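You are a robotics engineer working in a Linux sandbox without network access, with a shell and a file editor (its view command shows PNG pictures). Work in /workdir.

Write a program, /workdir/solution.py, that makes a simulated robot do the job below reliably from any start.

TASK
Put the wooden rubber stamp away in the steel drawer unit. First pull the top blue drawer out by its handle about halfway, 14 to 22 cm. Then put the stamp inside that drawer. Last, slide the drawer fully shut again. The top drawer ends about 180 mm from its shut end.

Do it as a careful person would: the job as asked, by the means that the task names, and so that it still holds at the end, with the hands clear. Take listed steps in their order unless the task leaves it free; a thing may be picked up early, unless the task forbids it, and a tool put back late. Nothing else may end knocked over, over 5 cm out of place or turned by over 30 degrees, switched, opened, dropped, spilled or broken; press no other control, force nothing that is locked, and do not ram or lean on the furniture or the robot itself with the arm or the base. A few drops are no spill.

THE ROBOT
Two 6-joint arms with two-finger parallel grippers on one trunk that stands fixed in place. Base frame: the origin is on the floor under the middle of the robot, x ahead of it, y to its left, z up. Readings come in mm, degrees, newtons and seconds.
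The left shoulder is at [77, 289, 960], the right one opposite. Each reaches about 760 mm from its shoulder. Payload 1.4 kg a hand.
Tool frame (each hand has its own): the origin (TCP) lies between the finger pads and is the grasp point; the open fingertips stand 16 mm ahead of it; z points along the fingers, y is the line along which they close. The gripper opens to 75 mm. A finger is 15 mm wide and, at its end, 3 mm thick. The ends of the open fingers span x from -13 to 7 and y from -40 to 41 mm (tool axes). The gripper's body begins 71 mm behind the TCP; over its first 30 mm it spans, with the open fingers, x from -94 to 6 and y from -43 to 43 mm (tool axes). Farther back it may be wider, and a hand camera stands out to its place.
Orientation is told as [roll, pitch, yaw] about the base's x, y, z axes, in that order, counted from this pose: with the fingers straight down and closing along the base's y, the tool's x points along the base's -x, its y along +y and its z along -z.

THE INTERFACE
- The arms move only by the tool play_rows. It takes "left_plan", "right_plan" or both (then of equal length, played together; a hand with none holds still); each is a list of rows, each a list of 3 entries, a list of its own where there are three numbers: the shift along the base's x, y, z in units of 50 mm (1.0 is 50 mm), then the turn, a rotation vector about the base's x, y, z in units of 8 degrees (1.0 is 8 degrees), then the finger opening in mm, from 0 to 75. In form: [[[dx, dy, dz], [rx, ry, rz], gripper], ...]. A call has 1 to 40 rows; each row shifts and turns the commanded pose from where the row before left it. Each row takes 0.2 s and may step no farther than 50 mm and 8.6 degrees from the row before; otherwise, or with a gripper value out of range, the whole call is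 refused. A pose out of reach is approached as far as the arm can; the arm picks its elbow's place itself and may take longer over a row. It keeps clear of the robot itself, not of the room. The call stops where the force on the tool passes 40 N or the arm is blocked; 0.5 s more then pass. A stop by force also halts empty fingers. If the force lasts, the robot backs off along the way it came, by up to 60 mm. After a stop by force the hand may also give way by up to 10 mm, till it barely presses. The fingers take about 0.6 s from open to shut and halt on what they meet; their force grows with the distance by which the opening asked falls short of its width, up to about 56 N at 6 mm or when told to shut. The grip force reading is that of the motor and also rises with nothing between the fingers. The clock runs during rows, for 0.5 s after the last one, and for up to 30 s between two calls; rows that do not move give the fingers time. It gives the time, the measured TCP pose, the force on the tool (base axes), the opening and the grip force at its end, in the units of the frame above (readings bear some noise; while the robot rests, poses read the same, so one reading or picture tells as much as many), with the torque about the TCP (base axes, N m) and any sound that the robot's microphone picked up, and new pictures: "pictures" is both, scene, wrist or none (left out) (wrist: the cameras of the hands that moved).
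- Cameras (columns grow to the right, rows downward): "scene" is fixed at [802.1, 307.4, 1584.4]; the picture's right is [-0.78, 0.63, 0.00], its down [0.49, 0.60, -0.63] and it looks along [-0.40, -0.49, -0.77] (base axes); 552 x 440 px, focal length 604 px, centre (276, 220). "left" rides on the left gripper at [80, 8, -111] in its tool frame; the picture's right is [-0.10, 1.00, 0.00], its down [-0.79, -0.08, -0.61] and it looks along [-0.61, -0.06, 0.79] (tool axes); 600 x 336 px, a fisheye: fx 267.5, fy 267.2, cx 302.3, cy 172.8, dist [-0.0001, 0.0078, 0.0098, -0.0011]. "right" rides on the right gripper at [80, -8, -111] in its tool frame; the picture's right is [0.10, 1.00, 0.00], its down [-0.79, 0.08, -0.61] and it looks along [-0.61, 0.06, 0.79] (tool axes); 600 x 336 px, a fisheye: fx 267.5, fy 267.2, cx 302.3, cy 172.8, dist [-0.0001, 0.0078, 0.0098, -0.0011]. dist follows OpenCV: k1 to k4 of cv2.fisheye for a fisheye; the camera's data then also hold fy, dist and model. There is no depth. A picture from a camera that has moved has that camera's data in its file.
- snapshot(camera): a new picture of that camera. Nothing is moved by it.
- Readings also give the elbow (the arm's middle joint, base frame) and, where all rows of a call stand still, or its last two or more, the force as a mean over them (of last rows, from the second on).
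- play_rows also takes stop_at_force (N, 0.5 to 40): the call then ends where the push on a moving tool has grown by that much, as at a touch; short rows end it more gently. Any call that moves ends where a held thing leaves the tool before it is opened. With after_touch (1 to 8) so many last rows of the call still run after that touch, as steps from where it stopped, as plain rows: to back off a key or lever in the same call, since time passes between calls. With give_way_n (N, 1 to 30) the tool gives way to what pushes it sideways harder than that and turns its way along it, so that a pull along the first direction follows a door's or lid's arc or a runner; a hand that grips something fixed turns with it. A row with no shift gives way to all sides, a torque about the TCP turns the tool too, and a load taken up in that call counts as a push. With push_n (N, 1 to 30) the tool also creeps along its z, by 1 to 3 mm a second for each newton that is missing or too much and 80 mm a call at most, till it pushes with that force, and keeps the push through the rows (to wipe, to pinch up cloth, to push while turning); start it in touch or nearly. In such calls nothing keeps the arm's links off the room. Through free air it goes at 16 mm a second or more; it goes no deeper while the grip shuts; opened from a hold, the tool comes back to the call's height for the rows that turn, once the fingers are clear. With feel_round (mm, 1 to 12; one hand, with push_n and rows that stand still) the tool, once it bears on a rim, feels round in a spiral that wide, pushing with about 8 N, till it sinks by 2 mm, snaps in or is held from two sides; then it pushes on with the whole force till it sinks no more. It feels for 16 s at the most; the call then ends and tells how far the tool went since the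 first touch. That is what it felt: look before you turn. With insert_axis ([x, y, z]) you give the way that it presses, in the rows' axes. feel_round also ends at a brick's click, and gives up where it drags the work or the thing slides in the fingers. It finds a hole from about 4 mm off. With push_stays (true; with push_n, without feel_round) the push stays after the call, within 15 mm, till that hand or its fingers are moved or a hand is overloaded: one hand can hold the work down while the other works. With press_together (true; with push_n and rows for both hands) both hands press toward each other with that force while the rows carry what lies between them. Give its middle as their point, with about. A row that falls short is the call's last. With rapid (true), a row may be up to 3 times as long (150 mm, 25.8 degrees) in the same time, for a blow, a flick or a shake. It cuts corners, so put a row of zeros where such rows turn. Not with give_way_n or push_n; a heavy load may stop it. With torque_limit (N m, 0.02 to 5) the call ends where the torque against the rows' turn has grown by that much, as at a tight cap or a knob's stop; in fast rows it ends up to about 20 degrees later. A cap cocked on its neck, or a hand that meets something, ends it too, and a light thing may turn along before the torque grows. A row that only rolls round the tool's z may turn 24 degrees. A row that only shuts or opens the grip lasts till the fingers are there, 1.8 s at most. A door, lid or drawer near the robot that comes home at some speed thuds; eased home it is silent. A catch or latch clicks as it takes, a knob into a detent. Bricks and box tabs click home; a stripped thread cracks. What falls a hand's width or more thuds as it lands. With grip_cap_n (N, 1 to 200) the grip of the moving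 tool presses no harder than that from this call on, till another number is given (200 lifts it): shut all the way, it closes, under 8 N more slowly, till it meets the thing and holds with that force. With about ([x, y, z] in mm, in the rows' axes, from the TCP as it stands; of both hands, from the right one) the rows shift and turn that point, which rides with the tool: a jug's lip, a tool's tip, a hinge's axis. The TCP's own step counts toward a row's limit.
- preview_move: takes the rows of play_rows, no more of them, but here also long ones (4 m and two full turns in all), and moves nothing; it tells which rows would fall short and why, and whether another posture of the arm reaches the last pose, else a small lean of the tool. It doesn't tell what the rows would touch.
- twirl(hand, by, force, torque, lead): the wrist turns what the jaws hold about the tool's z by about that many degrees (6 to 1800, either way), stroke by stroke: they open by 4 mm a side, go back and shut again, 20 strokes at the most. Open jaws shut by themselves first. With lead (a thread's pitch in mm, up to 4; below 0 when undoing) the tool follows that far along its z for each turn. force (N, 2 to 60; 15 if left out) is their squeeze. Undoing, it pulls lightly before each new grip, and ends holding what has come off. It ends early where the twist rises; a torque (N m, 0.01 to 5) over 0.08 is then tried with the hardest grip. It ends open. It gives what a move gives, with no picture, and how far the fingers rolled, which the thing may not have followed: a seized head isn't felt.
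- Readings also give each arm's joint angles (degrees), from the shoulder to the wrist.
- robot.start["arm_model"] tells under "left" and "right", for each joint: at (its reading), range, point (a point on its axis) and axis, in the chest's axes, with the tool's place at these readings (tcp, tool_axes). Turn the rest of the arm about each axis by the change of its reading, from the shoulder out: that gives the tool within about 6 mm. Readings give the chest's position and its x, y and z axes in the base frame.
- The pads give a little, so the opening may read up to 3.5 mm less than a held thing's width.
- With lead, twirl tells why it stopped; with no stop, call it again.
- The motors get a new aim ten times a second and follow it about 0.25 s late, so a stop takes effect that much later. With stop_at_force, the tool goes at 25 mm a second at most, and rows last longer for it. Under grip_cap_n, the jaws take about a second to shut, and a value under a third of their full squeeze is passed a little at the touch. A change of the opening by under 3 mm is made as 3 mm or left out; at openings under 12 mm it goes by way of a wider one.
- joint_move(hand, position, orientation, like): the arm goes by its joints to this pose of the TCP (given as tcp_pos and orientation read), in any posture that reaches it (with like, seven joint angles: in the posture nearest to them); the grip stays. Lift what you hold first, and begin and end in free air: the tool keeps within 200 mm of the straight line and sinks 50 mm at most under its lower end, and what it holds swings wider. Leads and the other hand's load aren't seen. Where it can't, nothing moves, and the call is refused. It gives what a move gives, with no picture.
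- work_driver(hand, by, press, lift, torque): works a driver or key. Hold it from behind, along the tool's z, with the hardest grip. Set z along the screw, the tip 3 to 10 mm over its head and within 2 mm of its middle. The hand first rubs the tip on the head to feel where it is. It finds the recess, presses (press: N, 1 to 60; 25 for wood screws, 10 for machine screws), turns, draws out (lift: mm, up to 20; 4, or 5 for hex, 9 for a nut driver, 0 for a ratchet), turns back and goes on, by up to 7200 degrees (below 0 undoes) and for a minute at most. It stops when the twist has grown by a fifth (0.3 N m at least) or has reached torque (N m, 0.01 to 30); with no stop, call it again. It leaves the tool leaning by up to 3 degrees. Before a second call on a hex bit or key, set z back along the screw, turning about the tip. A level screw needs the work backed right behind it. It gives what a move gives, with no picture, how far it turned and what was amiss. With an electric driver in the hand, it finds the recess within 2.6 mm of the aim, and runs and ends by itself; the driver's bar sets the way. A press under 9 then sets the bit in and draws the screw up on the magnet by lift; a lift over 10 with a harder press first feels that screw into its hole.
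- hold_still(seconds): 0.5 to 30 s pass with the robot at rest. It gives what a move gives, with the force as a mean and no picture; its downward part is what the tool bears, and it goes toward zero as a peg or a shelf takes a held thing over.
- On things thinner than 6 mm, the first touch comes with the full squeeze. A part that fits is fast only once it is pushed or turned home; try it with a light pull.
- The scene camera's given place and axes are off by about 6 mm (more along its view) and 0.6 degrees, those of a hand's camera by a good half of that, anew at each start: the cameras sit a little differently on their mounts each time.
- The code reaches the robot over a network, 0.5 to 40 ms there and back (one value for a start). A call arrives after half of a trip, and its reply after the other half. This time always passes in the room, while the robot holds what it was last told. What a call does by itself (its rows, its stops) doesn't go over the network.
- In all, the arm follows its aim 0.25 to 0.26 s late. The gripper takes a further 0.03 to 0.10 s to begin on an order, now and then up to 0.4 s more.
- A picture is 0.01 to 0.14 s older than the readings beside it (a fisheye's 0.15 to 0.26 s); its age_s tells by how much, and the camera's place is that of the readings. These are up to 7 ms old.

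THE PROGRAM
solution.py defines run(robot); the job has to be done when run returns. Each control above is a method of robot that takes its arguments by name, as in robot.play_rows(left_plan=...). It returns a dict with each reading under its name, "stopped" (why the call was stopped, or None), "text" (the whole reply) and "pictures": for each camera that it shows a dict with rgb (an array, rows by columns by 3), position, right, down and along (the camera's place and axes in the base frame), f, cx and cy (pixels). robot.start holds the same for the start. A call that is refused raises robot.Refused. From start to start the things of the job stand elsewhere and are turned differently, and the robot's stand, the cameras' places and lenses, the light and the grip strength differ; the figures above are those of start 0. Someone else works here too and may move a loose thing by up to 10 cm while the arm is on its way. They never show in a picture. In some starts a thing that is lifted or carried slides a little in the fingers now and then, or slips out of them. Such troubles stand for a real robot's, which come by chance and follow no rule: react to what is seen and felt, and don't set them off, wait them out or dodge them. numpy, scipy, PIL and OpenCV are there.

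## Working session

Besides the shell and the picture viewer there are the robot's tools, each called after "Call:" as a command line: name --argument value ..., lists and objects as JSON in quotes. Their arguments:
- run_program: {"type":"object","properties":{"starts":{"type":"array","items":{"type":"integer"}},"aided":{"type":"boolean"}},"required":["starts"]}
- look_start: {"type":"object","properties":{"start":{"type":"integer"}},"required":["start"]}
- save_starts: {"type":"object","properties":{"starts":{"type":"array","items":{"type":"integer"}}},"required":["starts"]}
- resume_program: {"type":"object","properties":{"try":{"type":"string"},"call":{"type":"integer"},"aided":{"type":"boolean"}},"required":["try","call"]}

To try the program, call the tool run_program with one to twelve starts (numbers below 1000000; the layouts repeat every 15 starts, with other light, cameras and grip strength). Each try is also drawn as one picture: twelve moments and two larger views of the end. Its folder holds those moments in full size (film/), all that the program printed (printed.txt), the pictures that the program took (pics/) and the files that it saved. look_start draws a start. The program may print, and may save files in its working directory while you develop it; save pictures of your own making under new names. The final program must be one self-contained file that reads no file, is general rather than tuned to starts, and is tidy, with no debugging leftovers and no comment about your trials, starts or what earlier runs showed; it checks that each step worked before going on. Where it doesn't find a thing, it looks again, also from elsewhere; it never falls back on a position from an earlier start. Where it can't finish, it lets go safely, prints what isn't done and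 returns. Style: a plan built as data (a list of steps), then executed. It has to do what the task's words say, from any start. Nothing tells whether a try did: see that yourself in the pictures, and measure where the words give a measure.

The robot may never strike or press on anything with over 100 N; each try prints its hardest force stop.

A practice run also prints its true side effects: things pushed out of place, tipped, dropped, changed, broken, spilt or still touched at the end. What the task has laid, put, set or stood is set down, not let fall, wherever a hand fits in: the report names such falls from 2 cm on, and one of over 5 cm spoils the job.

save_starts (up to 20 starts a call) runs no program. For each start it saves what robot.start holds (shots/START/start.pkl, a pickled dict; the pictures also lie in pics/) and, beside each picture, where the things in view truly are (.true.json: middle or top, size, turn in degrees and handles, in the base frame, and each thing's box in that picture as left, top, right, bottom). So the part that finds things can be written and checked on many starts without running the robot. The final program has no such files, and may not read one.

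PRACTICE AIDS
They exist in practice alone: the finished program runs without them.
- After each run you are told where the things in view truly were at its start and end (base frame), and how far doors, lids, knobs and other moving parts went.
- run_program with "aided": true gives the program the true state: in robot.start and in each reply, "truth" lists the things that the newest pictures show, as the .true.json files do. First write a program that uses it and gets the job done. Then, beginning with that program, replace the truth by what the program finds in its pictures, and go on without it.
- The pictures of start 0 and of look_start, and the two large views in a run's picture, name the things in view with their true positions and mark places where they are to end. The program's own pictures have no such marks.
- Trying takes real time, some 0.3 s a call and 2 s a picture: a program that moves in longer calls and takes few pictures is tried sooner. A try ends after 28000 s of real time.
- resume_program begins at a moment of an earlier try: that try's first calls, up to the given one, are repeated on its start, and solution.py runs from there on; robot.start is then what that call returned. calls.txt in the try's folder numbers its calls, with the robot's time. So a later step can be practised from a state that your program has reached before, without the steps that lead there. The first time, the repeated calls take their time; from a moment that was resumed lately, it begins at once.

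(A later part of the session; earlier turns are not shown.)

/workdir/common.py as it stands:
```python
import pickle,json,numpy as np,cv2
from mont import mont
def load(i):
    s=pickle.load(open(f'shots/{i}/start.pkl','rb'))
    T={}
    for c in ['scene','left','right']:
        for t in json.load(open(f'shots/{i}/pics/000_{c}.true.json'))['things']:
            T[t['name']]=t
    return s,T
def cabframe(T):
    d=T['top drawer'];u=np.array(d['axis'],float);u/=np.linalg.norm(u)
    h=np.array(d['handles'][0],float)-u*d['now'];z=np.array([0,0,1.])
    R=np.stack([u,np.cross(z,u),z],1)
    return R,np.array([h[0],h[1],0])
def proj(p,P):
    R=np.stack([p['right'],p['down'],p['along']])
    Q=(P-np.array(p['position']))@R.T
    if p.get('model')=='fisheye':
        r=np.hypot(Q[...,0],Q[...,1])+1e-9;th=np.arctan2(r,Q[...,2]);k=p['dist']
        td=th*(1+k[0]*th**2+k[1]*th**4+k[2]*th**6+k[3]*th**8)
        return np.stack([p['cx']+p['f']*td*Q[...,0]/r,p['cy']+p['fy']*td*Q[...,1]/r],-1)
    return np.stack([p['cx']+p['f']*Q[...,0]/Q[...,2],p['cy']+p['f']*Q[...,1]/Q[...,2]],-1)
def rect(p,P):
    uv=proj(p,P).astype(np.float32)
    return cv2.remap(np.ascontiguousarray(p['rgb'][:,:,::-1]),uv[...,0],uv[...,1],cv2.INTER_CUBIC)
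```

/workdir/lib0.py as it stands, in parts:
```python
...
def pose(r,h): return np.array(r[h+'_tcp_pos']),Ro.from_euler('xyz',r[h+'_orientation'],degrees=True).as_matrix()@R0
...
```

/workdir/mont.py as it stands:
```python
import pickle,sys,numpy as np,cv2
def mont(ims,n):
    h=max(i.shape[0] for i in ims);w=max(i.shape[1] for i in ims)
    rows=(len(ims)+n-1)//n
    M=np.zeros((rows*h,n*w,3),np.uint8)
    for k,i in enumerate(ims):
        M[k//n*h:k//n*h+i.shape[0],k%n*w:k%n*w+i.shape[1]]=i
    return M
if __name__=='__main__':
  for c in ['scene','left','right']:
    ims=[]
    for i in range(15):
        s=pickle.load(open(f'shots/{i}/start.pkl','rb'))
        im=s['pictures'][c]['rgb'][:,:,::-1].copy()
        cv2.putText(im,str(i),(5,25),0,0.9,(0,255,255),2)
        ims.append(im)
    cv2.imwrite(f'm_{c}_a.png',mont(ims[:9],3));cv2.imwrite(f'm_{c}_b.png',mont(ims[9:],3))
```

View /workdir/t.png

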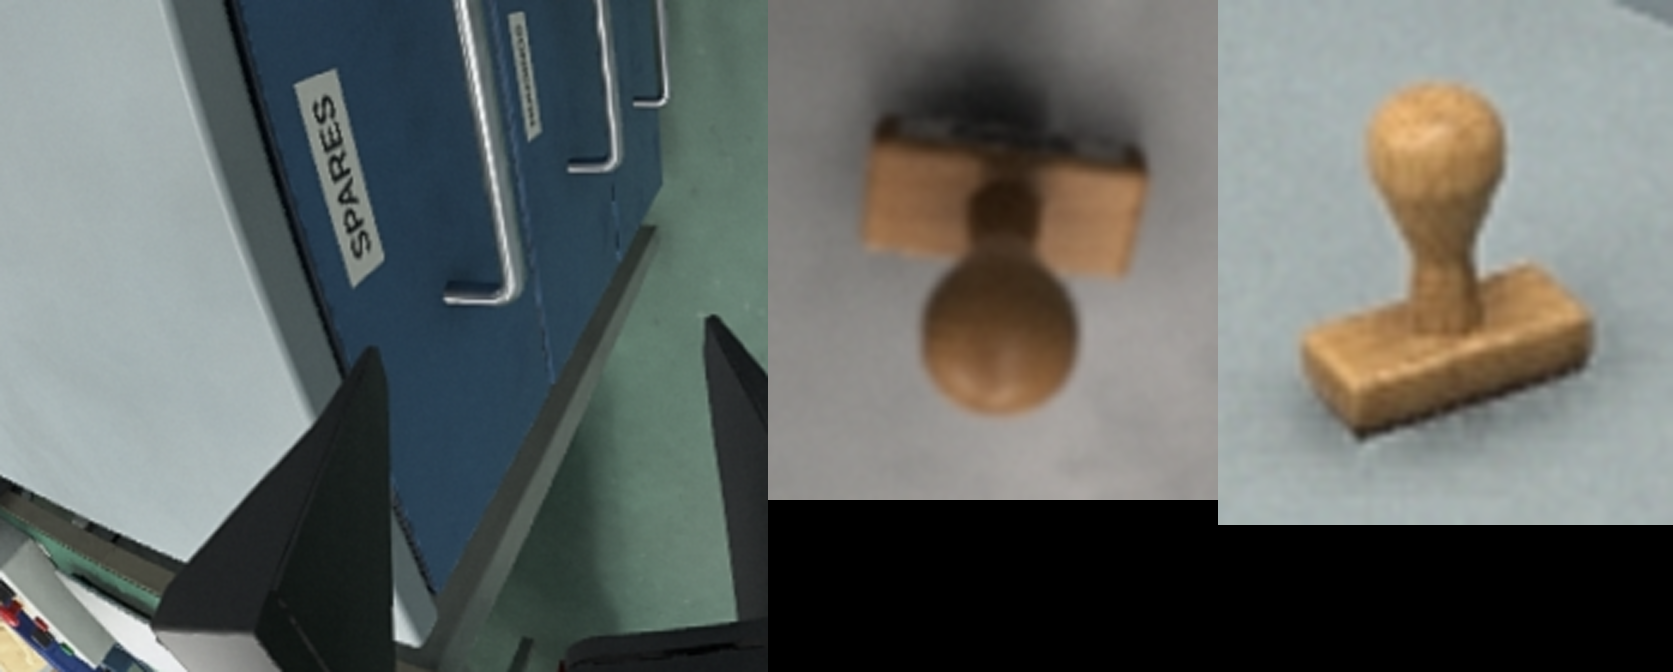

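```bash
mkdir -p /workdir/src; cd /workdir; cat > src/a_head.py <<'E'
"""Put the rubber stamp away in the top drawer of the steel drawer unit.

Lengths are in mm. The unit's frame has its origin on the floor under the middle of the shut
handles; u points out of the drawer fronts, v to the right of one who faces them, z up.
"""
import itertools

import cv2
import numpy as np
from scipy.spatial.transform import Rotation

HANDS = ("left", "right")
EX, EY, EZ = np.eye(3)
TOOL_DOWN = np.diag([-1.0, 1.0, -1.0])

# The drawer unit.
TOP_Z, SLAB_Z = 745.0, 723.0
SLAB_FRONT, SLAB_BACK, SLAB_HALF = -38.0, -555.0, 222.0
FRONT_U, PANEL_BACK, FRONT_HALF = -42.0, -60.0, 217.0
PANEL_TOP, PANEL_BOTTOM, FRONTS_BOTTOM = 718.0, 522.0, 60.0
BAR_Z, MID_BAR_Z, LOW_BAR_Z = 632.0, 435.0, 208.0
BAR_HALF, BAR_RADIUS = 80.0, 6.0
LABEL_Z, MID_LABEL_Z, LOW_LABEL_Z = 678.0, 481.0, 280.0
LABEL_HALF_V, LABEL_HALF_Z = 40.0, 12.5
FLOOR_Z, TRAY_RIM_Z, TRAY_HALF, TRAY_FRONT, TRAY_BACK = 545.0, 645.0, 185.0, -68.0, -436.0


class Failure(Exception):
    """A step can't be finished."""


# ---------------------------------------------------------------- geometry

def turn(vector):
    return Rotation.from_rotvec(vector).as_matrix()


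def turn_deg(axis, degrees):
    return turn(np.radians(degrees) * axis)


def turn_between(start, end):
    """The rotation vector that takes the axes `start` to the axes `end`."""
    return Rotation.from_matrix(end @ start.T).as_rotvec()


def unit(vectors):
    return vectors / (np.linalg.norm(vectors, axis=-1, keepdims=True) + 1e-12)


class Pose:
    """A place with its axes (as columns); `a @ b` chains poses, `a(points)` maps points."""

    def __init__(self, place=(0.0, 0.0, 0.0), axes=np.eye(3)):
        self.p, self.R = np.array(place, float), np.array(axes, float)

    def __call__(self, points):
        return np.asarray(points, float) @ self.R.T + self.p

    def __matmul__(self, other):
        return Pose(self(other.p), self.R @ other.R)

    def inverse(self):
        return Pose(-self.R.T @ self.p, self.R.T)

    def shifted(self, shift):
        return Pose(self.p + shift, self.R)

    def nudged(self, step, pivot):
        """Turned about `pivot` by step[3:6] and shifted by step[:3]."""
        rotation = turn(step[3:6])
        return Pose(rotation @ (self.p - pivot) + pivot + step[:3], rotation @ self.R)

    def toward(self, other, share):
        return Pose(self.p + share * (other.p - self.p), turn(share * turn_between(self.R, other.R)) @ self.R)

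    def apart(self, other):
        """The distance (mm) and the angle (degrees) to another pose."""
        return np.linalg.norm(other.p - self.p), np.degrees(np.linalg.norm(turn_between(self.R, other.R)))


def floor_pose(x, y, yaw):
    return Pose((x, y, 0.0), turn(yaw * EZ))


def ray_box(origin, rays, low, high):
    """Where each ray enters a box (inf for a miss), and the axis of the face that it enters."""
    rays = np.where(np.abs(rays) < 1e-7, 1e-7, rays)
    first, second = (low - origin) / rays, (high - origin) / rays
    near = np.minimum(first, second)
    enter, leave = near.max(-1), np.maximum(first, second).min(-1)
    return np.where((enter < leave) & (enter > 0), enter, np.inf), near.argmax(-1)


def box_distance(points, low, high):
    gap = np.maximum(low - points, points - high)
    return np.linalg.norm(np.maximum(gap, 0), axis=-1) + np.minimum(gap.max(-1), 0)


def box(u, v, z):
    return np.array([u[0], v[0], z[0]], float), np.array([u[1], v[1], z[1]], float)


def unit_boxes(opening):
    """The body, the top slab, the top drawer's front panel and the lower panels."""
    wide = (-FRONT_HALF, FRONT_HALF)
    return [box((SLAB_BACK, PANEL_BACK), wide, (0, SLAB_Z)),
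            box((SLAB_BACK, SLAB_FRONT), (-SLAB_HALF, SLAB_HALF), (SLAB_Z, TOP_Z)),
            box((PANEL_BACK + opening, FRONT_U + opening), wide, (PANEL_BOTTOM, PANEL_TOP)),
            box((PANEL_BACK, FRONT_U), wide, (FRONTS_BOTTOM, PANEL_BOTTOM))]


def tool_pose(reading, hand):
    axes = Rotation.from_euler("xyz", reading[hand + "_orientation"], degrees=True).as_matrix()
    return Pose(reading[hand + "_tcp_pos"], axes @ TOOL_DOWN)


E
cat > src/b_view.py <<'E'
# ---------------------------------------------------------------- pictures

def sample(image, pixels):
    """Bilinear values of an image at pixels of any shape (..., 2)."""
    flat = pixels.reshape(-1, 2).astype(np.float32)
    count = len(flat)
    padded = np.zeros((-(-max(count, 1) // 512) * 512, 2), np.float32)
    padded[:count] = flat
    values = cv2.remap(image, padded.reshape(-1, 512, 2), None, cv2.INTER_LINEAR)
    return values.reshape(len(padded), -1)[:count].reshape(pixels.shape[:-1] + image.shape[2:])


def hand_outline(width):
    """Convex parts of the gripper, as corners in the tool frame."""
    section = [(7, 0, 17), (-13, 0, 17), (7, 4, 17), (-13, 4, 17), (10, 0, -70), (10, 26, -70), (10, 26, -54),
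               (-92, 0, -70), (-92, 0, -54), (-92, 26, -70), (-92, 26, -54)]
    fingers = [np.array([(x, side * (width / 2 + y), z) for x, y, z in section]) for side in (1, -1)]
    rails = [np.array(list(itertools.product((-94, 10), (y, y + 25), (-60, -125)))) for y in range(-50, 50, 25)]
    return fingers + rails


class View:
    """A picture with its lens, its colour maps and the pixels that show the room."""

    def __init__(self, reading, camera):
        picture = reading["pictures"][camera]
        self.name = camera
        self.focal = np.array([picture["f"], picture.get("fy", picture["f"])])
        self.centre = np.array([picture["cx"], picture["cy"]])
        self.dist = picture["dist"] if picture.get("model") == "fisheye" else None
        axes = np.array([picture["right"], picture["down"], picture["along"]], float).T
        self.camera = Pose(picture["position"], Rotation.from_matrix(axes).as_matrix())
        self.rgb = self._balanced(np.asarray(picture["rgb"], np.float32))
        self.usable = np.ones(self.rgb.shape[:2], np.uint8)
        self.tool = self.mount = None
        if camera in HANDS:
            self.tool = tool_pose(reading, camera)
            self.mount = self.tool.inverse() @ self.camera
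            self._mask_hand(reading[camera + "_width"])
        red, green, blue = cv2.split(np.log(cv2.GaussianBlur(self.rgb, (0, 0), 0.7) + 8))
        self.light = np.log(self.rgb.mean(2) + 8)
        self.blue_red, self.blue_green, self.green_red = blue - red, blue - green, green - red

    @staticmethod
    def _balanced(rgb):
        """The picture without the colour cast of its bright, nearly grey parts."""
        pixels = rgb[::3, ::3].reshape(-1, 3)
        grey = pixels[(pixels.min(1) > 80) & (pixels.max(1) < 250) & (pixels.min(1) > 0.82 * pixels.max(1))]
        if len(grey) < 300:
            return rgb
        grey = grey[grey.sum(1) >= np.percentile(grey.sum(1), 60)]
        cast = np.median(grey / grey.mean(1, keepdims=True), 0)
        return rgb / cast.astype(np.float32)

    def _mask_hand(self, width):
        to_camera = self.mount.inverse()
        for corners in hand_outline(width):
            pixels = self.project(to_camera(corners))
            cv2.fillConvexPoly(self.usable, cv2.convexHull(np.round(pixels).astype(np.int32)), 0)
        rows, columns = np.indices(self.usable.shape)
        self.usable[np.hypot(columns - self.centre[0], rows - self.centre[1]) > 1.07 * self.focal[0]] = 0
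        self.usable = cv2.erode(self.usable, np.ones((9, 9), np.uint8))

    def _stretch(self, angle):
        return 1 + sum(k * angle ** (2 * n + 2) for n, k in enumerate(self.dist))

    def project(self, points):
        """Pixels of points given in the camera's axes."""
        if self.dist is None:
            return self.centre + self.focal * points[..., :2] / np.maximum(points[..., 2:], 1e-3)
        radius = np.hypot(points[..., 0], points[..., 1]) + 1e-9
        angle = np.minimum(np.arctan2(radius, points[..., 2]), 1.6)
        return self.centre + self.focal * points[..., :2] * (angle * self._stretch(angle) / radius)[..., None]

    def rays(self, pixels):
        """Unit rays, in the camera's axes, through pixels."""
        flat = (np.asarray(pixels, float) - self.centre) / self.focal
        if self.dist is None:
            return unit(np.concatenate([flat, np.ones_like(flat[..., :1])], -1))
        radius = np.linalg.norm(flat, axis=-1, keepdims=True) + 1e-9
        angle = radius
        for _ in range(4):
            angle = radius / self._stretch(angle)
        return np.concatenate([flat / radius * np.sin(angle), np.cos(angle)], -1)

    def pixels(self, camera, points):
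        """Pixels of points given in the frame in which the camera has the pose `camera`."""
        return self.project((points - camera.p) @ camera.R)

    def shows(self, pixels):
        return sample(self.usable, pixels) > 0


E
cat > src/c_unit.py <<'E'
# ---------------------------------------------------------------- finding the drawer unit

LIGHT, BLUE, STEEL = range(3)


def unit_edges():
    """The unit's visible edges: (from, to, inner side, colour map, seen face, unseen face, moves)."""
    none, edges = np.zeros(3), []

    def rectangle(middle, one, two, face, kind, moves):
        for across, along in ((one, two), (-one, two), (two, one), (-two, one)):
            edges.append((middle + across - along, middle + across + along, -unit(across), kind, face, none, moves))

    def outline(corners, moves, skipped):
        middle, half = (corners[0] + corners[1]) / 2, (corners[1] - corners[0]) / 2
        for seen, unseen in itertools.permutations((EX, -EX, EY, -EY, EZ, -EZ), 2):
            if seen @ unseen == 0 and not any(max(seen @ face, unseen @ face) > 0 for face in skipped):
                at, along = middle + (seen + unseen) * half, np.cross(seen, unseen) * half
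                edges.append((at - along, at + along, -unseen, BLUE, seen, unseen, moves))

    rectangle(np.array([(SLAB_FRONT + SLAB_BACK) / 2, 0, TOP_Z]), EX * (SLAB_FRONT - SLAB_BACK) / 2,
              EY * SLAB_HALF, EZ, LIGHT, False)
    lip = np.array([SLAB_FRONT, 0, SLAB_Z])
    edges.append((lip - EY * FRONT_HALF, lip + EY * FRONT_HALF, EZ, LIGHT, EX, none, False))
    rim = np.array([FRONT_U, 0, PANEL_TOP])
    edges.append((rim - EY * FRONT_HALF, rim + EY * FRONT_HALF, -EX, LIGHT, unit(EX), -EZ, True))
    outline(unit_boxes(0)[2], True, [-EZ])
    outline(unit_boxes(0)[3], False, [EZ])
    for label_z, bar_z in ((LABEL_Z, BAR_Z), (MID_LABEL_Z, MID_BAR_Z), (LOW_LABEL_Z, LOW_BAR_Z)):
        moves = bar_z == BAR_Z
        rectangle(np.array([FRONT_U, 0, label_z]), EY * LABEL_HALF_V, EZ * LABEL_HALF_Z, EX, LIGHT, moves)
        bars = [((0, 12 - BAR_HALF, bar_z), (0, BAR_HALF - 12, bar_z))]
        bars += [((FRONT_U + 6, v, bar_z), (-12, v, bar_z)) for v in (-BAR_HALF, BAR_HALF)]
        for ends in np.array(bars, float):
            edges += [(*ends, none, STEEL, none, none, moves), (*ends[::-1], none, STEEL, none, none, moves)]
    return edges


class EdgePoints:
    """Points along the unit's edges that a view shows, with their pixels and inward normals."""

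    def __init__(self, view, camera, opening, spacing):
        parts = []
        for start, end, inner, kind, seen, unseen, moves in unit_edges():
            if moves and kind == LIGHT and unseen.any() and opening < 40:
                continue
            start, end = start + EX * opening * moves, end + EX * opening * moves
            sight = unit(camera.p - (start + end) / 2)
            if (seen.any() and sight @ seen < 0.04) or (unseen.any() and sight @ unseen > 0):
                continue
            length = np.linalg.norm(end - start)
            shares = (np.arange(60) + 0.5) / 60
            line = start + shares[:, None] * (end - start)
            pixels = view.pixels(camera, line)
            run = np.r_[0, np.cumsum(np.minimum(np.linalg.norm(np.diff(pixels, axis=0), axis=1), 60))]
            count = int(np.clip(run[-1] / spacing, 2, 60))
            points = start + np.interp((np.arange(count) + 0.5) / count * run[-1], run, shares)[:, None] * (end - start)
            along = np.tile((end - start) / length, (count, 1))
            inward = np.tile(inner, (count, 1))
            if kind == STEEL:
                inward = unit(np.cross(along, points - camera.p))
                points = points - BAR_RADIUS * inward
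            parts.append(np.c_[points, along, inward, np.full(count, kind), np.full(count, moves)])
        table = np.vstack(parts) if parts else np.zeros((0, 11))
        points = table[:, :3]
        pixels = view.pixels(camera, points)
        keep = view.shows(pixels) & ((points - camera.p) @ camera.R[:, 2] > 10)
        for low, high in unit_boxes(opening):
            keep &= ray_box(camera.p, points - camera.p, low + 0.5, high - 0.5)[0] > 1
        table = table[keep]
        self.points, self.pixels = points[keep], pixels[keep]
        self.kind, self.moves = table[:, 9].astype(int), table[:, 10]
        along = unit(view.pixels(camera, self.points + table[:, 3:6]) - self.pixels)
        inward = view.pixels(camera, self.points + table[:, 6:9]) - self.pixels
        across = along[:, ::-1] * (1, -1)
        self.normals = across * np.sign((across * inward).sum(1))[:, None]


class UnitFit:
    """Fits the camera's pose in the unit's frame, and the drawer's opening, to the edges in a view."""

    def __init__(self, view):
        self.view = view
        self.maps = np.dstack([view.light / 0.35, np.clip(view.blue_green, -0.1, 0.35) / 0.25,
                               -np.clip(view.green_red + 0.5 * view.blue_green, 0, 0.6) / 0.25])
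        self.slopes = {}

    def _slopes(self, blur):
        """Column and row slopes of each map, scaled so that a clear step gives about one."""
        if blur not in self.slopes:
            smooth = cv2.GaussianBlur(self.maps, (0, 0), blur) * np.hypot(blur, 1.0) * 2.5
            inside = cv2.erode(self.view.usable, np.ones((3, 3), np.uint8))[..., None]
            self.slopes[blur] = [cv2.Sobel(smooth, cv2.CV_32F, *order, scale=1 / 8) * inside
                                 for order in ((1, 0), (0, 1))]
        return self.slopes[blur]

    def _response(self, edges, pixels, blur):
        """How clearly the expected step shows at pixels (..., points, 2)."""
        index = np.arange(len(edges.kind))
        across, down = (sample(slope, pixels)[..., index, edges.kind] for slope in self._slopes(blur))
        normal_x, normal_y = edges.normals.T
        return across * normal_x + down * normal_y - 0.5 * np.abs(across * normal_y - down * normal_x)

    def _pivot(self, camera):
        return camera.p if self.view.mount is None else (camera @ self.view.mount.inverse()).p

    def _shifted_pixels(self, edges, camera, steps):
        """Pixels of the edge points for each of many steps of (shift, turn, opening)."""
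        pivot, turns = self._pivot(camera), turn(steps[:, 3:6])
        places = turns @ (camera.p - pivot) + pivot + steps[:, :3]
        points = edges.points + (steps[:, 6:] * edges.moves)[..., None] * EX
        return self.view.project((points - places[:, None]) @ (turns @ camera.R))

    def _offset(self, camera, opening, guess):
        return np.r_[self._pivot(camera) - self._pivot(guess[0]), turn_between(guess[0].R, camera.R), opening - guess[1]]

    def search(self, guess, spread, seed):
        """A random search that narrows in on the best match, from blurred maps to sharp ones."""
        random = np.random.default_rng(seed)
        camera, opening = guess
        scatter = np.diag(spread ** 2)
        for blur in (7, 7, 5, 5, 3, 3, 2, 2)[2 * (seed % 3):]:
            edges = EdgePoints(self.view, camera, opening, 12)
            if len(edges.kind) < 10:
                break
            steps = random.multivariate_normal(np.zeros(7), scatter, 700)
            steps[0] = 0
            match = np.tanh(np.maximum(self._response(edges, self._shifted_pixels(edges, camera, steps), blur), 0))
            stray = (((steps + self._offset(camera, opening, guess)) / spread) ** 2).sum(1)
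            best = steps[np.argsort(0.002 * stray - match.mean(1))[:25]]
            step = best[:8].mean(0)
            scatter = 0.75 * np.cov(best.T) + 0.15 * scatter
            camera, opening = camera.nudged(step, self._pivot(camera)), opening + step[6]
        return camera, opening

    def matches(self, edges, reach):
        """For each edge point, how far along its normal the picture's edge lies, and how clear it is."""
        offsets = np.arange(-reach, reach + 0.25, 0.5)
        response = self._response(edges, edges.pixels + offsets[:, None, None] * edges.normals, 1)
        best = (np.tanh(response / 2) * np.exp(-0.5 * (offsets[:, None] / reach) ** 2)).argmax(0)
        index = np.arange(len(best))
        for _ in range(3):
            near = np.clip(best + np.array([[0], [-1], [1]]), 0, len(offsets) - 1)
            best = near[response[near, index].argmax(0), index]
        clear = np.clip((response[best, index] - 0.15) / 0.45, 0, 1) * (np.abs(offsets[best]) < reach)
        return offsets[best], clear

    def polish(self, camera, opening, guess, spread):
        """Least squares on the nearest edges; gives the pose, the opening and how many points fit."""
        probes = np.diag([0.5, 0.5, 0.5, 0.002, 0.002, 0.002, 0.5])
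        for reach in (6, 5, 4, 3, 3, 3):
            edges = EdgePoints(self.view, camera, opening, 6)
            if len(edges.kind) < 10:
                return camera, opening, 0.0, 0.0
            offsets, clear = self.matches(edges, reach)
            moved = self._shifted_pixels(edges, camera, probes) - edges.pixels
            slopes = (moved * edges.normals).sum(-1).T / np.diag(probes)
            step = np.zeros(7)
            for _ in range(4):
                weights = 0.3 * clear / (1 + ((offsets - slopes @ step) / (reach / 3)) ** 2) ** 2
                system = (slopes.T * weights) @ slopes + np.diag(spread ** -2.0)
                pull = slopes.T @ (weights * offsets) - self._offset(camera, opening, guess) / spread ** 2
                step = np.linalg.solve(system, pull)
            camera, opening = camera.nudged(step, self._pivot(camera)), opening + step[6]
        fitting = clear * np.exp(-0.5 * ((offsets - slopes @ step) / 1.2) ** 2)
        return camera, opening, fitting.sum(), fitting.mean()

    def solve(self, camera, opening, shift, degrees, slide, tries=3):
        """The best fit near a guess that may be off by about `shift`, `degrees` and `slide`."""
        guess, spread = (camera, opening), np.r_[[shift] * 3, [np.radians(degrees)] * 3, max(slide, 0.01)]
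        starts = [guess] + [self.search(guess, spread, seed) for seed in range(tries)]
        fits = [self.polish(*start, guess, spread) for start in starts]
        return max(fits, key=lambda fit: fit[2] * fit[3])


E
cat > build.sh <<'E'
#!/bin/bash
cd /workdir; cat src/[a-z]_*.py > ${1:-dev.py}
E
chmod +x build.sh; ./build.sh
cat > dbg.py <<'E'
from common import *
import dev
from dev import *
np.set_printoptions(precision=1,suppress=True,linewidth=170)
def cabpose(T):
    R,o=cabframe(T)
    a=np.round(np.arctan2(R[1,0],R[0,0])/(np.pi/4))*np.pi/4
    return floor_pose(o[0],o[1],a)
def truth(r):
    return {t['name']:t for t in r['truth'] if 'centre' in t}
def draw(view,cam,op,txt='',k=1):
    im=np.clip(view.rgb[:,:,::-1],0,255).astype(np.uint8).copy()
    im[view.usable==0]=im[view.usable==0]//2+np.array([40,0,40],np.uint8)
    im=cv2.resize(im,None,fx=k,fy=k,interpolation=cv2.INTER_CUBIC)
    e=EdgePoints(view,cam,op,6)
    for p,kd in zip(e.pixels,e.kind):
        cv2.circle(im,tuple(np.round(((p+.5)*k-.5)*4).astype(int)),4,[(0,0,255),(0,255,255),(255,0,255)][kd],-1,8,2)
    cv2.putText(im,txt,(5,20),0,0.6,(0,255,255),2)
    return im
E
cat > f1.py <<'E'
from dbg import *
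import time
L=pickle.load(open('runs/007_start9/log.pkl','rb'))
ims=[]
C=cabpose(truth(L[0]))
for k,c in[(0,'left'),(2,'left'),(3,'left'),(4,'left'),(6,'left'),(10,'left'),(13,'left'),(14,'left'),(17,'left')]:
    r=L[k];v=View(r,c);op=truth(r)['top drawer']['now']
    t=time.time();cam,o,n,sh=UnitFit(v).solve(C.inverse()@v.camera,op,8,3,10)
    tool=C@cam@v.mount.inverse()
    print(k,tool.p-v.tool.p,np.degrees(turn_between(v.tool.R,tool.R)),round(o-op,1),round(n),round(sh,2),round(time.time()-t,1))
    ims.append(draw(v,cam,o,str(k)))
cv2.imwrite('t.png',mont(ims,3))
E
python3 f1.py
```

```text
Traceback (most recent call last):
  File "/workdir/f1.py", line 8, in <module>
    t=time.time();cam,o,n,sh=UnitFit(v).solve(C.inverse()@v.camera,op,8,3,10)
                             ~~~~~~~~~~~~~~~~^^^^^^^^^^^^^^^^^^^^^^^^^^^^^^^^
  File "/workdir/dev.py", line 381, in solve
    starts = [guess] + [self.search(guess, spread, seed) for seed in range(tries)]
                        ~~~~~~~~~~~^^^^^^^^^^^^^^^^^^^^^
  File "/workdir/dev.py", line 338, in search
    match = np.tanh(np.maximum(self._response(edges, self._shifted_pixels(edges, camera, steps), blur), 0))
                               ~~~~~~~~~~~~~~^^^^^^^^^^^^^^^^^^^^^^^^^^^^^^^^^^^^^^^^^^^^^^^^^^^^^^^^^
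  File "/workdir/dev.py", line 310, in _response
    across, down = (sample(slope, pixels)[..., index, edges.kind] for slope in self._slopes(blur))
                                                                               ~~~~~~~~~~~~^^^^^^
  File "/workdir/dev.py", line 303, in _slopes
    self.slopes[blur] = [cv2.Sobel(smooth, cv2.CV_32F, *order, scale=1 / 8) * inside
                         ~~~~~~~~~^^^^^^^^^^^^^^^^^^^^^^^^^^^^^^^^^^^^^^^^^
cv2.error: OpenCV(4.12.0) /io/opencv/modules/imgproc/src/filter.simd.hpp:3096: error: (-213:The function/feature is not implemented) Unsupported combination of buffer format (=22), and destination format (=21) in function 'getLinearColumnFilter'
```

View /workdir/t.png

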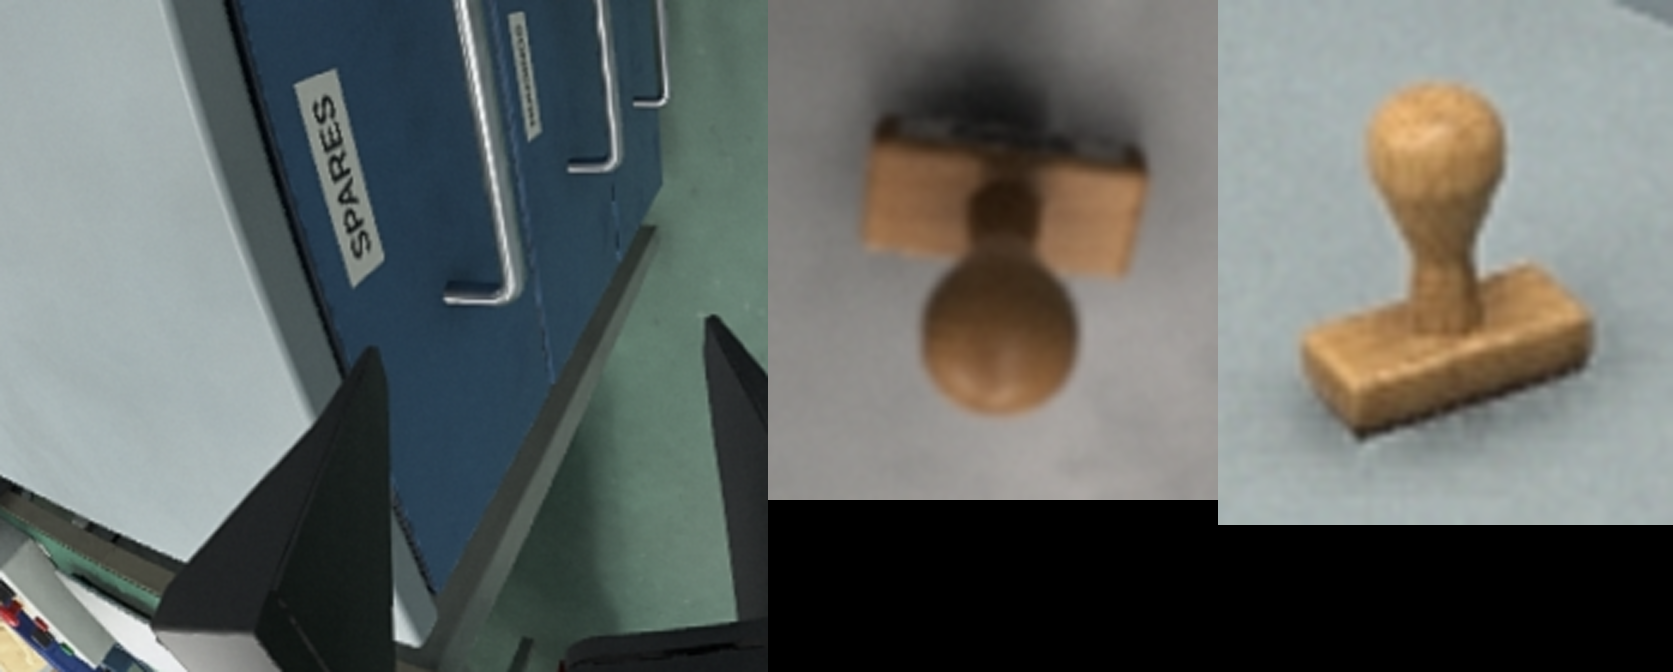

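```bash
cd /workdir; sed -i 's/\* np.hypot(blur, 1.0) \* 2.5/* (2.5 * (blur ** 2 + 1) ** 0.5)/' src/c_unit.py; ./build.sh; python3 f1.py
```

```text
0 [ 7.5 -5.8 -0.4] [ 0.5 -0.7 -2. ] -3.5 208 0.79 0.5
2 [ 0.8 -2.9 10. ] [ 1.7 -0.8 -3.7] -2.7 195 0.79 0.5
3 [ 1.8 -2.4 11.8] [ 1.2 -0.9 -2.3] -2.6 182 0.7 0.6
4 [3.2 1.  6.3] [ 1.1 -0.8 -2.8] -1.8 166 0.55 0.6
6 [ 5.6 -1.6 -7.3] [ 1.  -1.1 -1.6] -1.1 146 0.57 0.5
10 [ 5.5 -1.5 -9.2] [-1.3 -3.9 -1. ] 7.8 102 0.57 0.5
13 [-2.7 -4.6  3.3] [ 1.5 -1.1 -1.7] 7.5 155 0.58 0.6
14 [ 4.3 -1.   2.8] [-0.2 -1.  -1.9] 5.3 101 0.45 0.5
17 [ 6.6 -5.  -1. ] [ 0.3 -0.9  0. ] 2.2 199 0.57 0.6
```

```bash
cd /workdir; cat > cal.py <<'E'
from dbg import *
import glob,sys
names='SLAB_Z SLAB_FRONT SLAB_BACK SLAB_HALF FRONT_U PANEL_BACK FRONT_HALF PANEL_TOP FRONTS_BOTTOM LOW_BAR_Z BAR_HALF LABEL_Z MID_LABEL_Z LOW_LABEL_Z LABEL_HALF_V LABEL_HALF_Z PANEL_BOTTOM'.split()
D=[]
for i in range(20):
    s,T=load(i);C=cabpose(T)
    for c in['scene','left','right']:
        v=View(s,c);f=UnitFit(v);g=C.inverse()@v.camera
        cam,o,n,sh=f.solve(g,0,8,.7 if c=='scene' else 3,0)
        if n>100 and sh>.45:D.append([f,g,cam,0,c])
for fn in sys.argv[1:]:
  L=pickle.load(open(fn,'rb'));C=cabpose(truth(L[0]))
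  for r in L[1:]:
    for c in r.get('pictures',{}):
        if c=='scene' or 'top drawer' not in truth(r):continue
        v=View(r,c);f=UnitFit(v);g=C.inverse()@v.camera;op=truth(r)['top drawer']['now']
        cam,o,n,sh=f.solve(g,op,8,3,0)
        if n>90 and sh>.4:D+=[[f,g,cam,op,c]]*2
print(len(D))
for it in range(6):
    E0=unit_edges();dE=[]
    for nm in names:
        setattr(dev,nm,getattr(dev,nm)+1);E1=unit_edges();setattr(dev,nm,getattr(dev,nm)-1)
        dE.append([[b[0]-a[0],b[1]-a[1]] for a,b in zip(E0,E1)])
    dE=np.array(dE);A=np.array([e[0] for e in E0]);B=np.array([e[1] for e in E0]);K=np.array([e[3] for e in E0]);M=np.array([e[6] for e in E0])
    H=np.eye(len(names))*1e-2;b=np.zeros(len(names));tot=[]
    for d in D:
        f,g,cam,op,c=d;sp=np.r_[[10]*3,[np.radians(.7 if c=='scene' else 3)]*3,.01]
        cam,_,n,sh=f.polish(cam,op,(g,op),sp);d[2]=cam;tot.append(sh)
        e=EdgePoints(f.view,cam,op,6);off,cl=f.matches(e,4)
        P=e.points-e.moves[:,None]*op*EX
        t=np.clip(((P[:,None]-A)*(B-A)).sum(-1)/((B-A)**2).sum(-1),0,1)
        dist=np.linalg.norm(P[:,None]-A-t[...,None]*(B-A),axis=-1)+1e3*(K!=e.kind[:,None])+1e3*(M!=e.moves[:,None])
        j=dist.argmin(1);t=t[np.arange(len(j)),j][None,:,None]
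        dP=dE[:,j,0]*(1-t)+dE[:,j,1]*t
        Jd=((f.view.pixels(cam,e.points+dP)-e.pixels)*e.normals).sum(-1).T
        pr=np.diag([.5,.5,.5,.002,.002,.002,.5])
        Jc=(((f._shifted_pixels(e,cam,pr)-e.pixels)*e.normals).sum(-1).T/np.diag(pr))
        w=.3*cl/(1+(off/2)**2)**2
        Hc=(Jc.T*w)@Jc+np.diag(sp**-2.);Hx=(Jd.T*w)@Jc;bc=Jc.T@(w*off)-f._offset(cam,op,(g,op))/sp**2
        H+=(Jd.T*w)@Jd-Hx@np.linalg.solve(Hc,Hx.T);b+=Jd.T@(w*off)-Hx@np.linalg.solve(Hc,bc)
    x=np.linalg.solve(H,b)*1.4
    for nm,k in zip(names,x):setattr(dev,nm,getattr(dev,nm)+k)
    print(it,round(np.mean(tot),3),{nm:round(float(getattr(dev,nm)),1) for nm in names} if it>3 else '')
E
time python3 cal.py runs/007_start9/log.pkl
```

```text
66
0 0.64 
1 0.724 
2 0.74 
3 0.745 
4 0.745 {'SLAB_Z': 724.8, 'SLAB_FRONT': -33.4, 'SLAB_BACK': -558.3, 'SLAB_HALF': 224.7, 'FRONT_U': -35.9, 'PANEL_BACK': -52.8, 'FRONT_HALF': 217.7, 'PANEL_TOP': 726.1, 'FRONTS_BOTTOM': 78.3, 'LOW_BAR_Z': 211.0, 'BAR_HALF': 80.6, 'LABEL_Z': 687.8, 'MID_LABEL_Z': 495.1, 'LOW_LABEL_Z': 288.4, 'LABEL_HALF_V': 41.2, 'LABEL_HALF_Z': 12.2, 'PANEL_BOTTOM': 522.0}
5 0.745 {'SLAB_Z': 724.8, 'SLAB_FRONT': -33.4, 'SLAB_BACK': -558.3, 'SLAB_HALF': 224.7, 'FRONT_U': -35.9, 'PANEL_BACK': -52.8, 'FRONT_HALF': 217.7, 'PANEL_TOP': 726.1, 'FRONTS_BOTTOM': 78.1, 'LOW_BAR_Z': 210.9, 'BAR_HALF': 80.7, 'LABEL_Z': 687.8, 'MID_LABEL_Z': 495.1, 'LOW_LABEL_Z': 288.3, 'LABEL_HALF_V': 41.2, 'LABEL_HALF_Z': 12.2, 'PANEL_BOTTOM': 522.0}
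real	1m0.604s
user	0m59.076s
sys	0m2.754s
```

```bash
cd /workdir; python3 - <<'E'
import re
s=open('src/a_head.py').read()
a=s.index('TOP_Z, SLAB_Z');b=s.index('class Failure')
s=s[:a]+'''TOP_Z, SLAB_Z = 745.0, 725.0
SLAB_FRONT, SLAB_BACK, SLAB_HALF = -33.5, -558.0, 225.0
FRONT_U, PANEL_BACK, FRONT_HALF = -36.0, -53.0, 218.0
PANEL_TOP, PANEL_BOTTOM, FRONTS_BOTTOM = 722.0, 528.0, 78.0
BAR_Z, MID_BAR_Z, LOW_BAR_Z = 632.0, 435.0, 211.0
BAR_HALF, BAR_RADIUS = 80.5, 6.0
LABEL_Z, MID_LABEL_Z, LOW_LABEL_Z = 688.0, 495.0, 288.0
LABEL_HALF_V, LABEL_HALF_Z = 41.0, 12.2
FLOOR_Z, WELL_RIM_Z, WELL_HALF, WELL_FRONT, WELL_BACK = 545.0, 645.0, 185.0, -62.0, -436.0


'''+s[b:]
open('src/a_head.py','w').write(s)
E
cat > src/d_search.py <<'E'
def face_evidence(view, pixels):
    """How well pixels go with the unit's blue front, its grey top and its grey sides."""
    light, blue_red, blue_green, green_red = (
        sample(layer, pixels) for layer in (view.light, view.blue_red, view.blue_green, view.green_red))
    blue = (blue_red > 0.4) & (blue_green > 0.12) & (green_red > 0.45 * blue_green)
    green = (green_red > 0.1) & (blue_green < -0.04)
    red = green_red < -0.15
    bright = ~blue & ~green & ~red & (light > np.log(100))
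    front = 3.0 * blue - 2.0 * green - 1.0 * bright - 1.0 * red
    top = 0.7 * bright + 0.7 * red - 2.0 * green - 3.0 * blue
    side = -0.5 * green - 0.3 * bright - 0.5 * red
    return np.stack([front, side, top], -1)


def rough_unit_poses(views, count):
    """The floor poses of the unit that explain the colours of the views best."""
    low, high = box((SLAB_BACK, FRONT_U), (-SLAB_HALF, SLAB_HALF), (FRONTS_BOTTOM, TOP_Z))
    probes = []
    for view in views:
        rows, columns = np.mgrid[5:view.usable.shape[0]:13, 5:view.usable.shape[1]:13]
        pixels = np.stack([columns.ravel(), rows.ravel()], -1).astype(float)
        pixels = pixels[view.shows(pixels)]
        probes.append((view.camera.p, view.rays(pixels) @ view.camera.R.T, face_evidence(view, pixels)))

    def scores(places, yaw):
        total, axes = np.zeros(len(places)), turn(yaw * EZ)
        for origin, rays, evidence in probes:
            origins = ((origin - places) @ axes).astype(np.float32)[:, None]
            local = (rays @ axes).astype(np.float32)
            depth, face = ray_box(origins, local, low.astype(np.float32), high.astype(np.float32))
            face = np.where((face == 0) & (local[:, 0] > 0), 1, face)
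            total += (evidence[np.arange(len(rays)), face] * np.isfinite(depth)).sum(1)
        return total

    def best_place(xs, ys, yaw):
        places = np.array(list(itertools.product(xs, ys, [0.0])))
        total = scores(places, yaw)
        return total.max(), *places[total.argmax(), :2], yaw

    coarse = sorted((best_place(np.arange(100, 750, 45.0), np.arange(-540, 550, 45.0), yaw)
                     for yaw in np.radians(np.arange(60, 301, 15))), reverse=True)
    near = np.arange(-36, 37, 9.0)
    fine = [max(best_place(x + near, y + near, yaw + more) for more in np.radians(np.arange(-9, 10, 3)))
            for _, x, y, yaw in coarse[:count]]
    return [floor_pose(*found[1:]) for found in sorted(fine, reverse=True)]


def surveyed_unit(sightings):
    """The unit's floor pose from (view, camera pose in the unit's frame, weight) sightings."""
    def misfit(x, y, yaw):
        place, errors = floor_pose(x, y, yaw), []
        for view, camera, weight in sightings:
            seen = place @ camera
            if view.mount is None:
                errors += [(seen.p - view.camera.p) / 9, turn_between(view.camera.R, seen.R) / np.radians(0.6)]
            else:
                errors += [((seen @ view.mount.inverse()).p - view.tool.p) / 7,
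                           turn_between(view.camera.R, seen.R) / np.radians(2.5)]
            errors[-2:] = [weight * error for error in errors[-2:]]
        return np.concatenate(errors)

    view, camera, _ = max(sightings, key=lambda sighting: sighting[2])
    first = view.camera @ camera.inverse()
    middle = first((0, 0, BAR_Z))
    guess = (middle[0], middle[1], np.arctan2(first.R[1, 0], first.R[0, 0]))
    return floor_pose(*least_squares(lambda numbers: misfit(*numbers), guess, loss="soft_l1", x_scale=(5, 5, 0.01)).x)


def find_unit(views):
    """The unit's floor pose and the sightings that show it, or None where no view shows it clearly."""
    fits = [UnitFit(view) for view in views]
    for place in rough_unit_poses(views, 3):
        for shift, degrees in ((22, 4), (10, 3)):
            sightings = []
            for fit in fits:
                view = fit.view
                camera, _, count, share = fit.solve(place.inverse() @ view.camera, 0, shift, degrees, 0, tries=6)
                edges = EdgePoints(view, camera, 0, 6)
                if count > 60 and share > 0.5 and (edges.kind != LIGHT).sum() > 25:
                    sightings.append((view, camera, min(1.0, count / 200)))
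            if not sightings:
                break
            place = surveyed_unit(sightings)
        if any(weight > 0.6 for _, _, weight in sightings):
            return place, sightings
    return None


E
sed -i 's/^from scipy.spatial.transform import Rotation/from scipy.optimize import least_squares\nfrom scipy.spatial.transform import Rotation/' src/a_head.py
./build.sh; python3 f1.py
cat > f2.py <<'E'
from dbg import *
import time,sys
for i in map(int,sys.argv[1:]):
    s,T=load(i);C=cabpose(T);t=time.time()
    vs=[View(s,c) for c in['scene','left','right']]
    r=rough_unit_poses(vs,3)[0];e0=C.inverse()@r
    f=find_unit(vs)
    if f is None:print(i,'NONE');continue
    e=C.inverse()@f[0]
    o=f'{i} rough {e0.p[:2]} {np.degrees(turn_between(np.eye(3),e0.R))[2]:.1f} fine {e.p[:2]} {np.degrees(turn_between(np.eye(3),e.R))[2]:.1f} t={time.time()-t:.0f}'
    for v,cam,w in f[1]:
        if v.mount: tool=C@cam@v.mount.inverse();o+=f' |{v.name[0]} {w:.1f} {(tool.p-v.tool.p).round()} {np.degrees(turn_between(v.tool.R,tool.R))}'
        else:o+=f' |s {w:.1f}'
    print(o,flush=True)
E
export OMP_NUM_THREADS=1; (python3 f2.py 0 1 2 3 4 5 6 7 8 9 > o1.txt & python3 f2.py 10 11 12 13 14 15 16 17 18 19 > o2.txt; wait); cat o1.txt o2.txt
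```

```text
0 [-0.9 -2.8  1.7] [ 0.4 -1.1 -1.9] -0.1 231 0.87 0.5
2 [-3.1 -1.2  8.1] [ 1.7 -1.2 -3.4] 0.4 218 0.88 0.5
3 [3.2 1.3 9.6] [ 1.1 -1.1 -1.6] -0.5 222 0.85 0.5
4 [1.6 1.3 6.4] [ 1.3 -0.8 -1.7] -1.2 228 0.76 0.6
6 [2.9 1.  0.4] [ 1.1 -1.2 -1.2] 1.0 171 0.62 0.5
10 [0.3 3.1 1.2] [-0.  -2.2 -2.6] 8.6 114 0.61 0.5
13 [-0.3  2.6  5.3] [ 1.5 -0.7 -1.8] 6.5 163 0.62 0.5
14 [2.  2.7 0.5] [-0.2 -1.5 -2. ] 1.1 98 0.44 0.5
17 [ 2.  -1.4  1.1] [ 0.1 -1.  -0. ] 1.0 200 0.57 0.6
0 rough [-19.8   0. ] 3.0 fine [-5.6  3.5] 0.2 t=11 |s 0.7 |l 1.0 [-1.  8.  6.] [ 3.5  0.9 -5.2] |r 0.5 [-2. -2. -4.] [-1.2  0.9  2.6]
1 rough [4. 3.] 0.0 fine [3.3 4.4] 0.4 t=11 |l 1.0 [ 5.  9. -3.] [ 2.9  1.2 -2.5] |r 1.0 [1. 1. 6.] [-0.8 -3.   1.7]
2 rough [ 6.4 -0.7] -0.0 fine [-1.4  0.8] -0.0 t=11 |s 1.0 |l 0.4 [-1. -3.  2.] [ 0.6 -1.5  0.7] |r 1.0 [-4.  2.  1.] [ 1.4 -1.8 -1.5]
3 rough [-13.4 -19.1] 0.0 fine [-5.3  7.9] 0.1 t=11 |s 1.0 |l 1.0 [2. 8. 2.] [ 1.4 -0.2 -5.8]
4 rough [12.  9.] 0.0 fine [-2.5 -1.1] -0.4 t=11 |s 1.0 |l 1.0 [-7. -1.  6.] [-1.2  1.1  0.2]
5 rough [ 7.1 11.3] 0.0 fine [2.4 1.9] -0.4 t=11 |l 1.0 [ 3. -0. -2.] [-0.2  0.6  0.7] |r 0.4 [ 1. -1.  0.] [0.3 0.1 0.5]
6 rough [ 17. -19.] -3.0 fine [ 0.8 -2.8] 0.1 t=12 |s 0.6 |l 1.0 [3. 1. 0.] [-1.  -2.   3.7] |r 1.0 [-2. -8. 13.] [-2.5  0.5 -2.2]
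7 rough [24.  -7.1] 0.0 fine [-0.3 -5.4] 0.4 t=11 |s 1.0 |l 1.0 [-8. -2.  4.] [ 0.3 -2.   2.5] |r 0.4 [-4. -0.  6.] [ 0.5 -1.9 -1.3]
8 rough [  5.7 -12.7] -3.0 fine [2.9 2.4] -1.2 t=11 |l 1.0 [ 1. -0. -1.] [ 1.7 -2.   1.7] |r 0.6 [  9. -10.  -2.] [ 0.7  1.7 -0.7]
9 rough [ 19.1 -14.8] 0.0 fine [-0.9 -2.3] 0.2 t=11 |s 1.0 |l 1.0 [-1. -3.  2.] [ 0.4 -1.2 -1.9]
10 rough [0.  5.7] 0.0 fine [ 1.4 13.9] -1.0 t=11 |l 1.0 [11. 10.  3.] [4.6 1.6 2.6] |r 0.4 [ 3. -6. -1.] [-2.8  0.9 -0.4]
11 rough [  8. -27.] 0.0 fine [-0.4 -2.8] 0.3 t=11 |s 1.0 |l 1.0 [-2. -2.  7.] [ 0.7 -2.6 -1.2]
12 rough [  6.4 -12. ] -3.0 fine [0.  2.5] -0.1 t=11 |s 1.0 |l 1.0 [ 4. -2.  0.] [0.5 0.1 0.9]
13 rough [ -5. -16.] 0.0 fine [-1.5 -4.1] 0.5 t=11 |l 0.8 [ 2. -1.  4.] [-0.3  1.7 -0.6] |r 1.0 [-3. -4.  4.] [ 0.7  0.6 -0.9]
14 rough [30.4 -0.7] 6.0 fine [ 0.  -3.4] -0.0 t=11 |s 0.7 |l 1.0 [-2. -4. -2.] [-1.1 -2.4 -0.7]
15 rough [ -7.1 -12.7] 0.0 fine [-5.   0.7] 0.4 t=12 |s 1.0 |l 1.0 [-2. 10.  5.] [ 3.4  0.5 -4.7] |r 0.5 [-5. -2.  4.] [-1.1  1.5  2.7]
16 rough [4. 3.] -3.0 fine [0.5 1.7] 0.2 t=12 |l 1.0 [0. 5. 4.] [ 2.7  0.5 -2. ] |r 1.0 [ 0. -1.  5.] [-0.9 -2.9  2. ]
17 rough [12.7 -7.1] -0.0 fine [ 0.1 -0.2] 0.0 t=12 |s 1.0 |l 0.4 [3. 1. 5.] [ 0.5 -1.   0.6] |r 1.0 [-0.  4.  4.] [ 1.2 -1.9 -1.5]
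18 rough [  5.7 -12.7] 3.0 fine [-4.6  1.8] 0.0 t=11 |s 0.8 |l 1.0 [-2.  5. 11.] [ 1.5 -0.  -6.1] |r 0.3 [-3. -0. -1.] [-2.7 -1.   2.4]
19 rough [21.  9.] 0.0 fine [ 0.6 -1.6] 0.0 t=11 |s 1.0 |l 1.0 [-0.  2. -3.] [-1.8  0.3  0.5]
```

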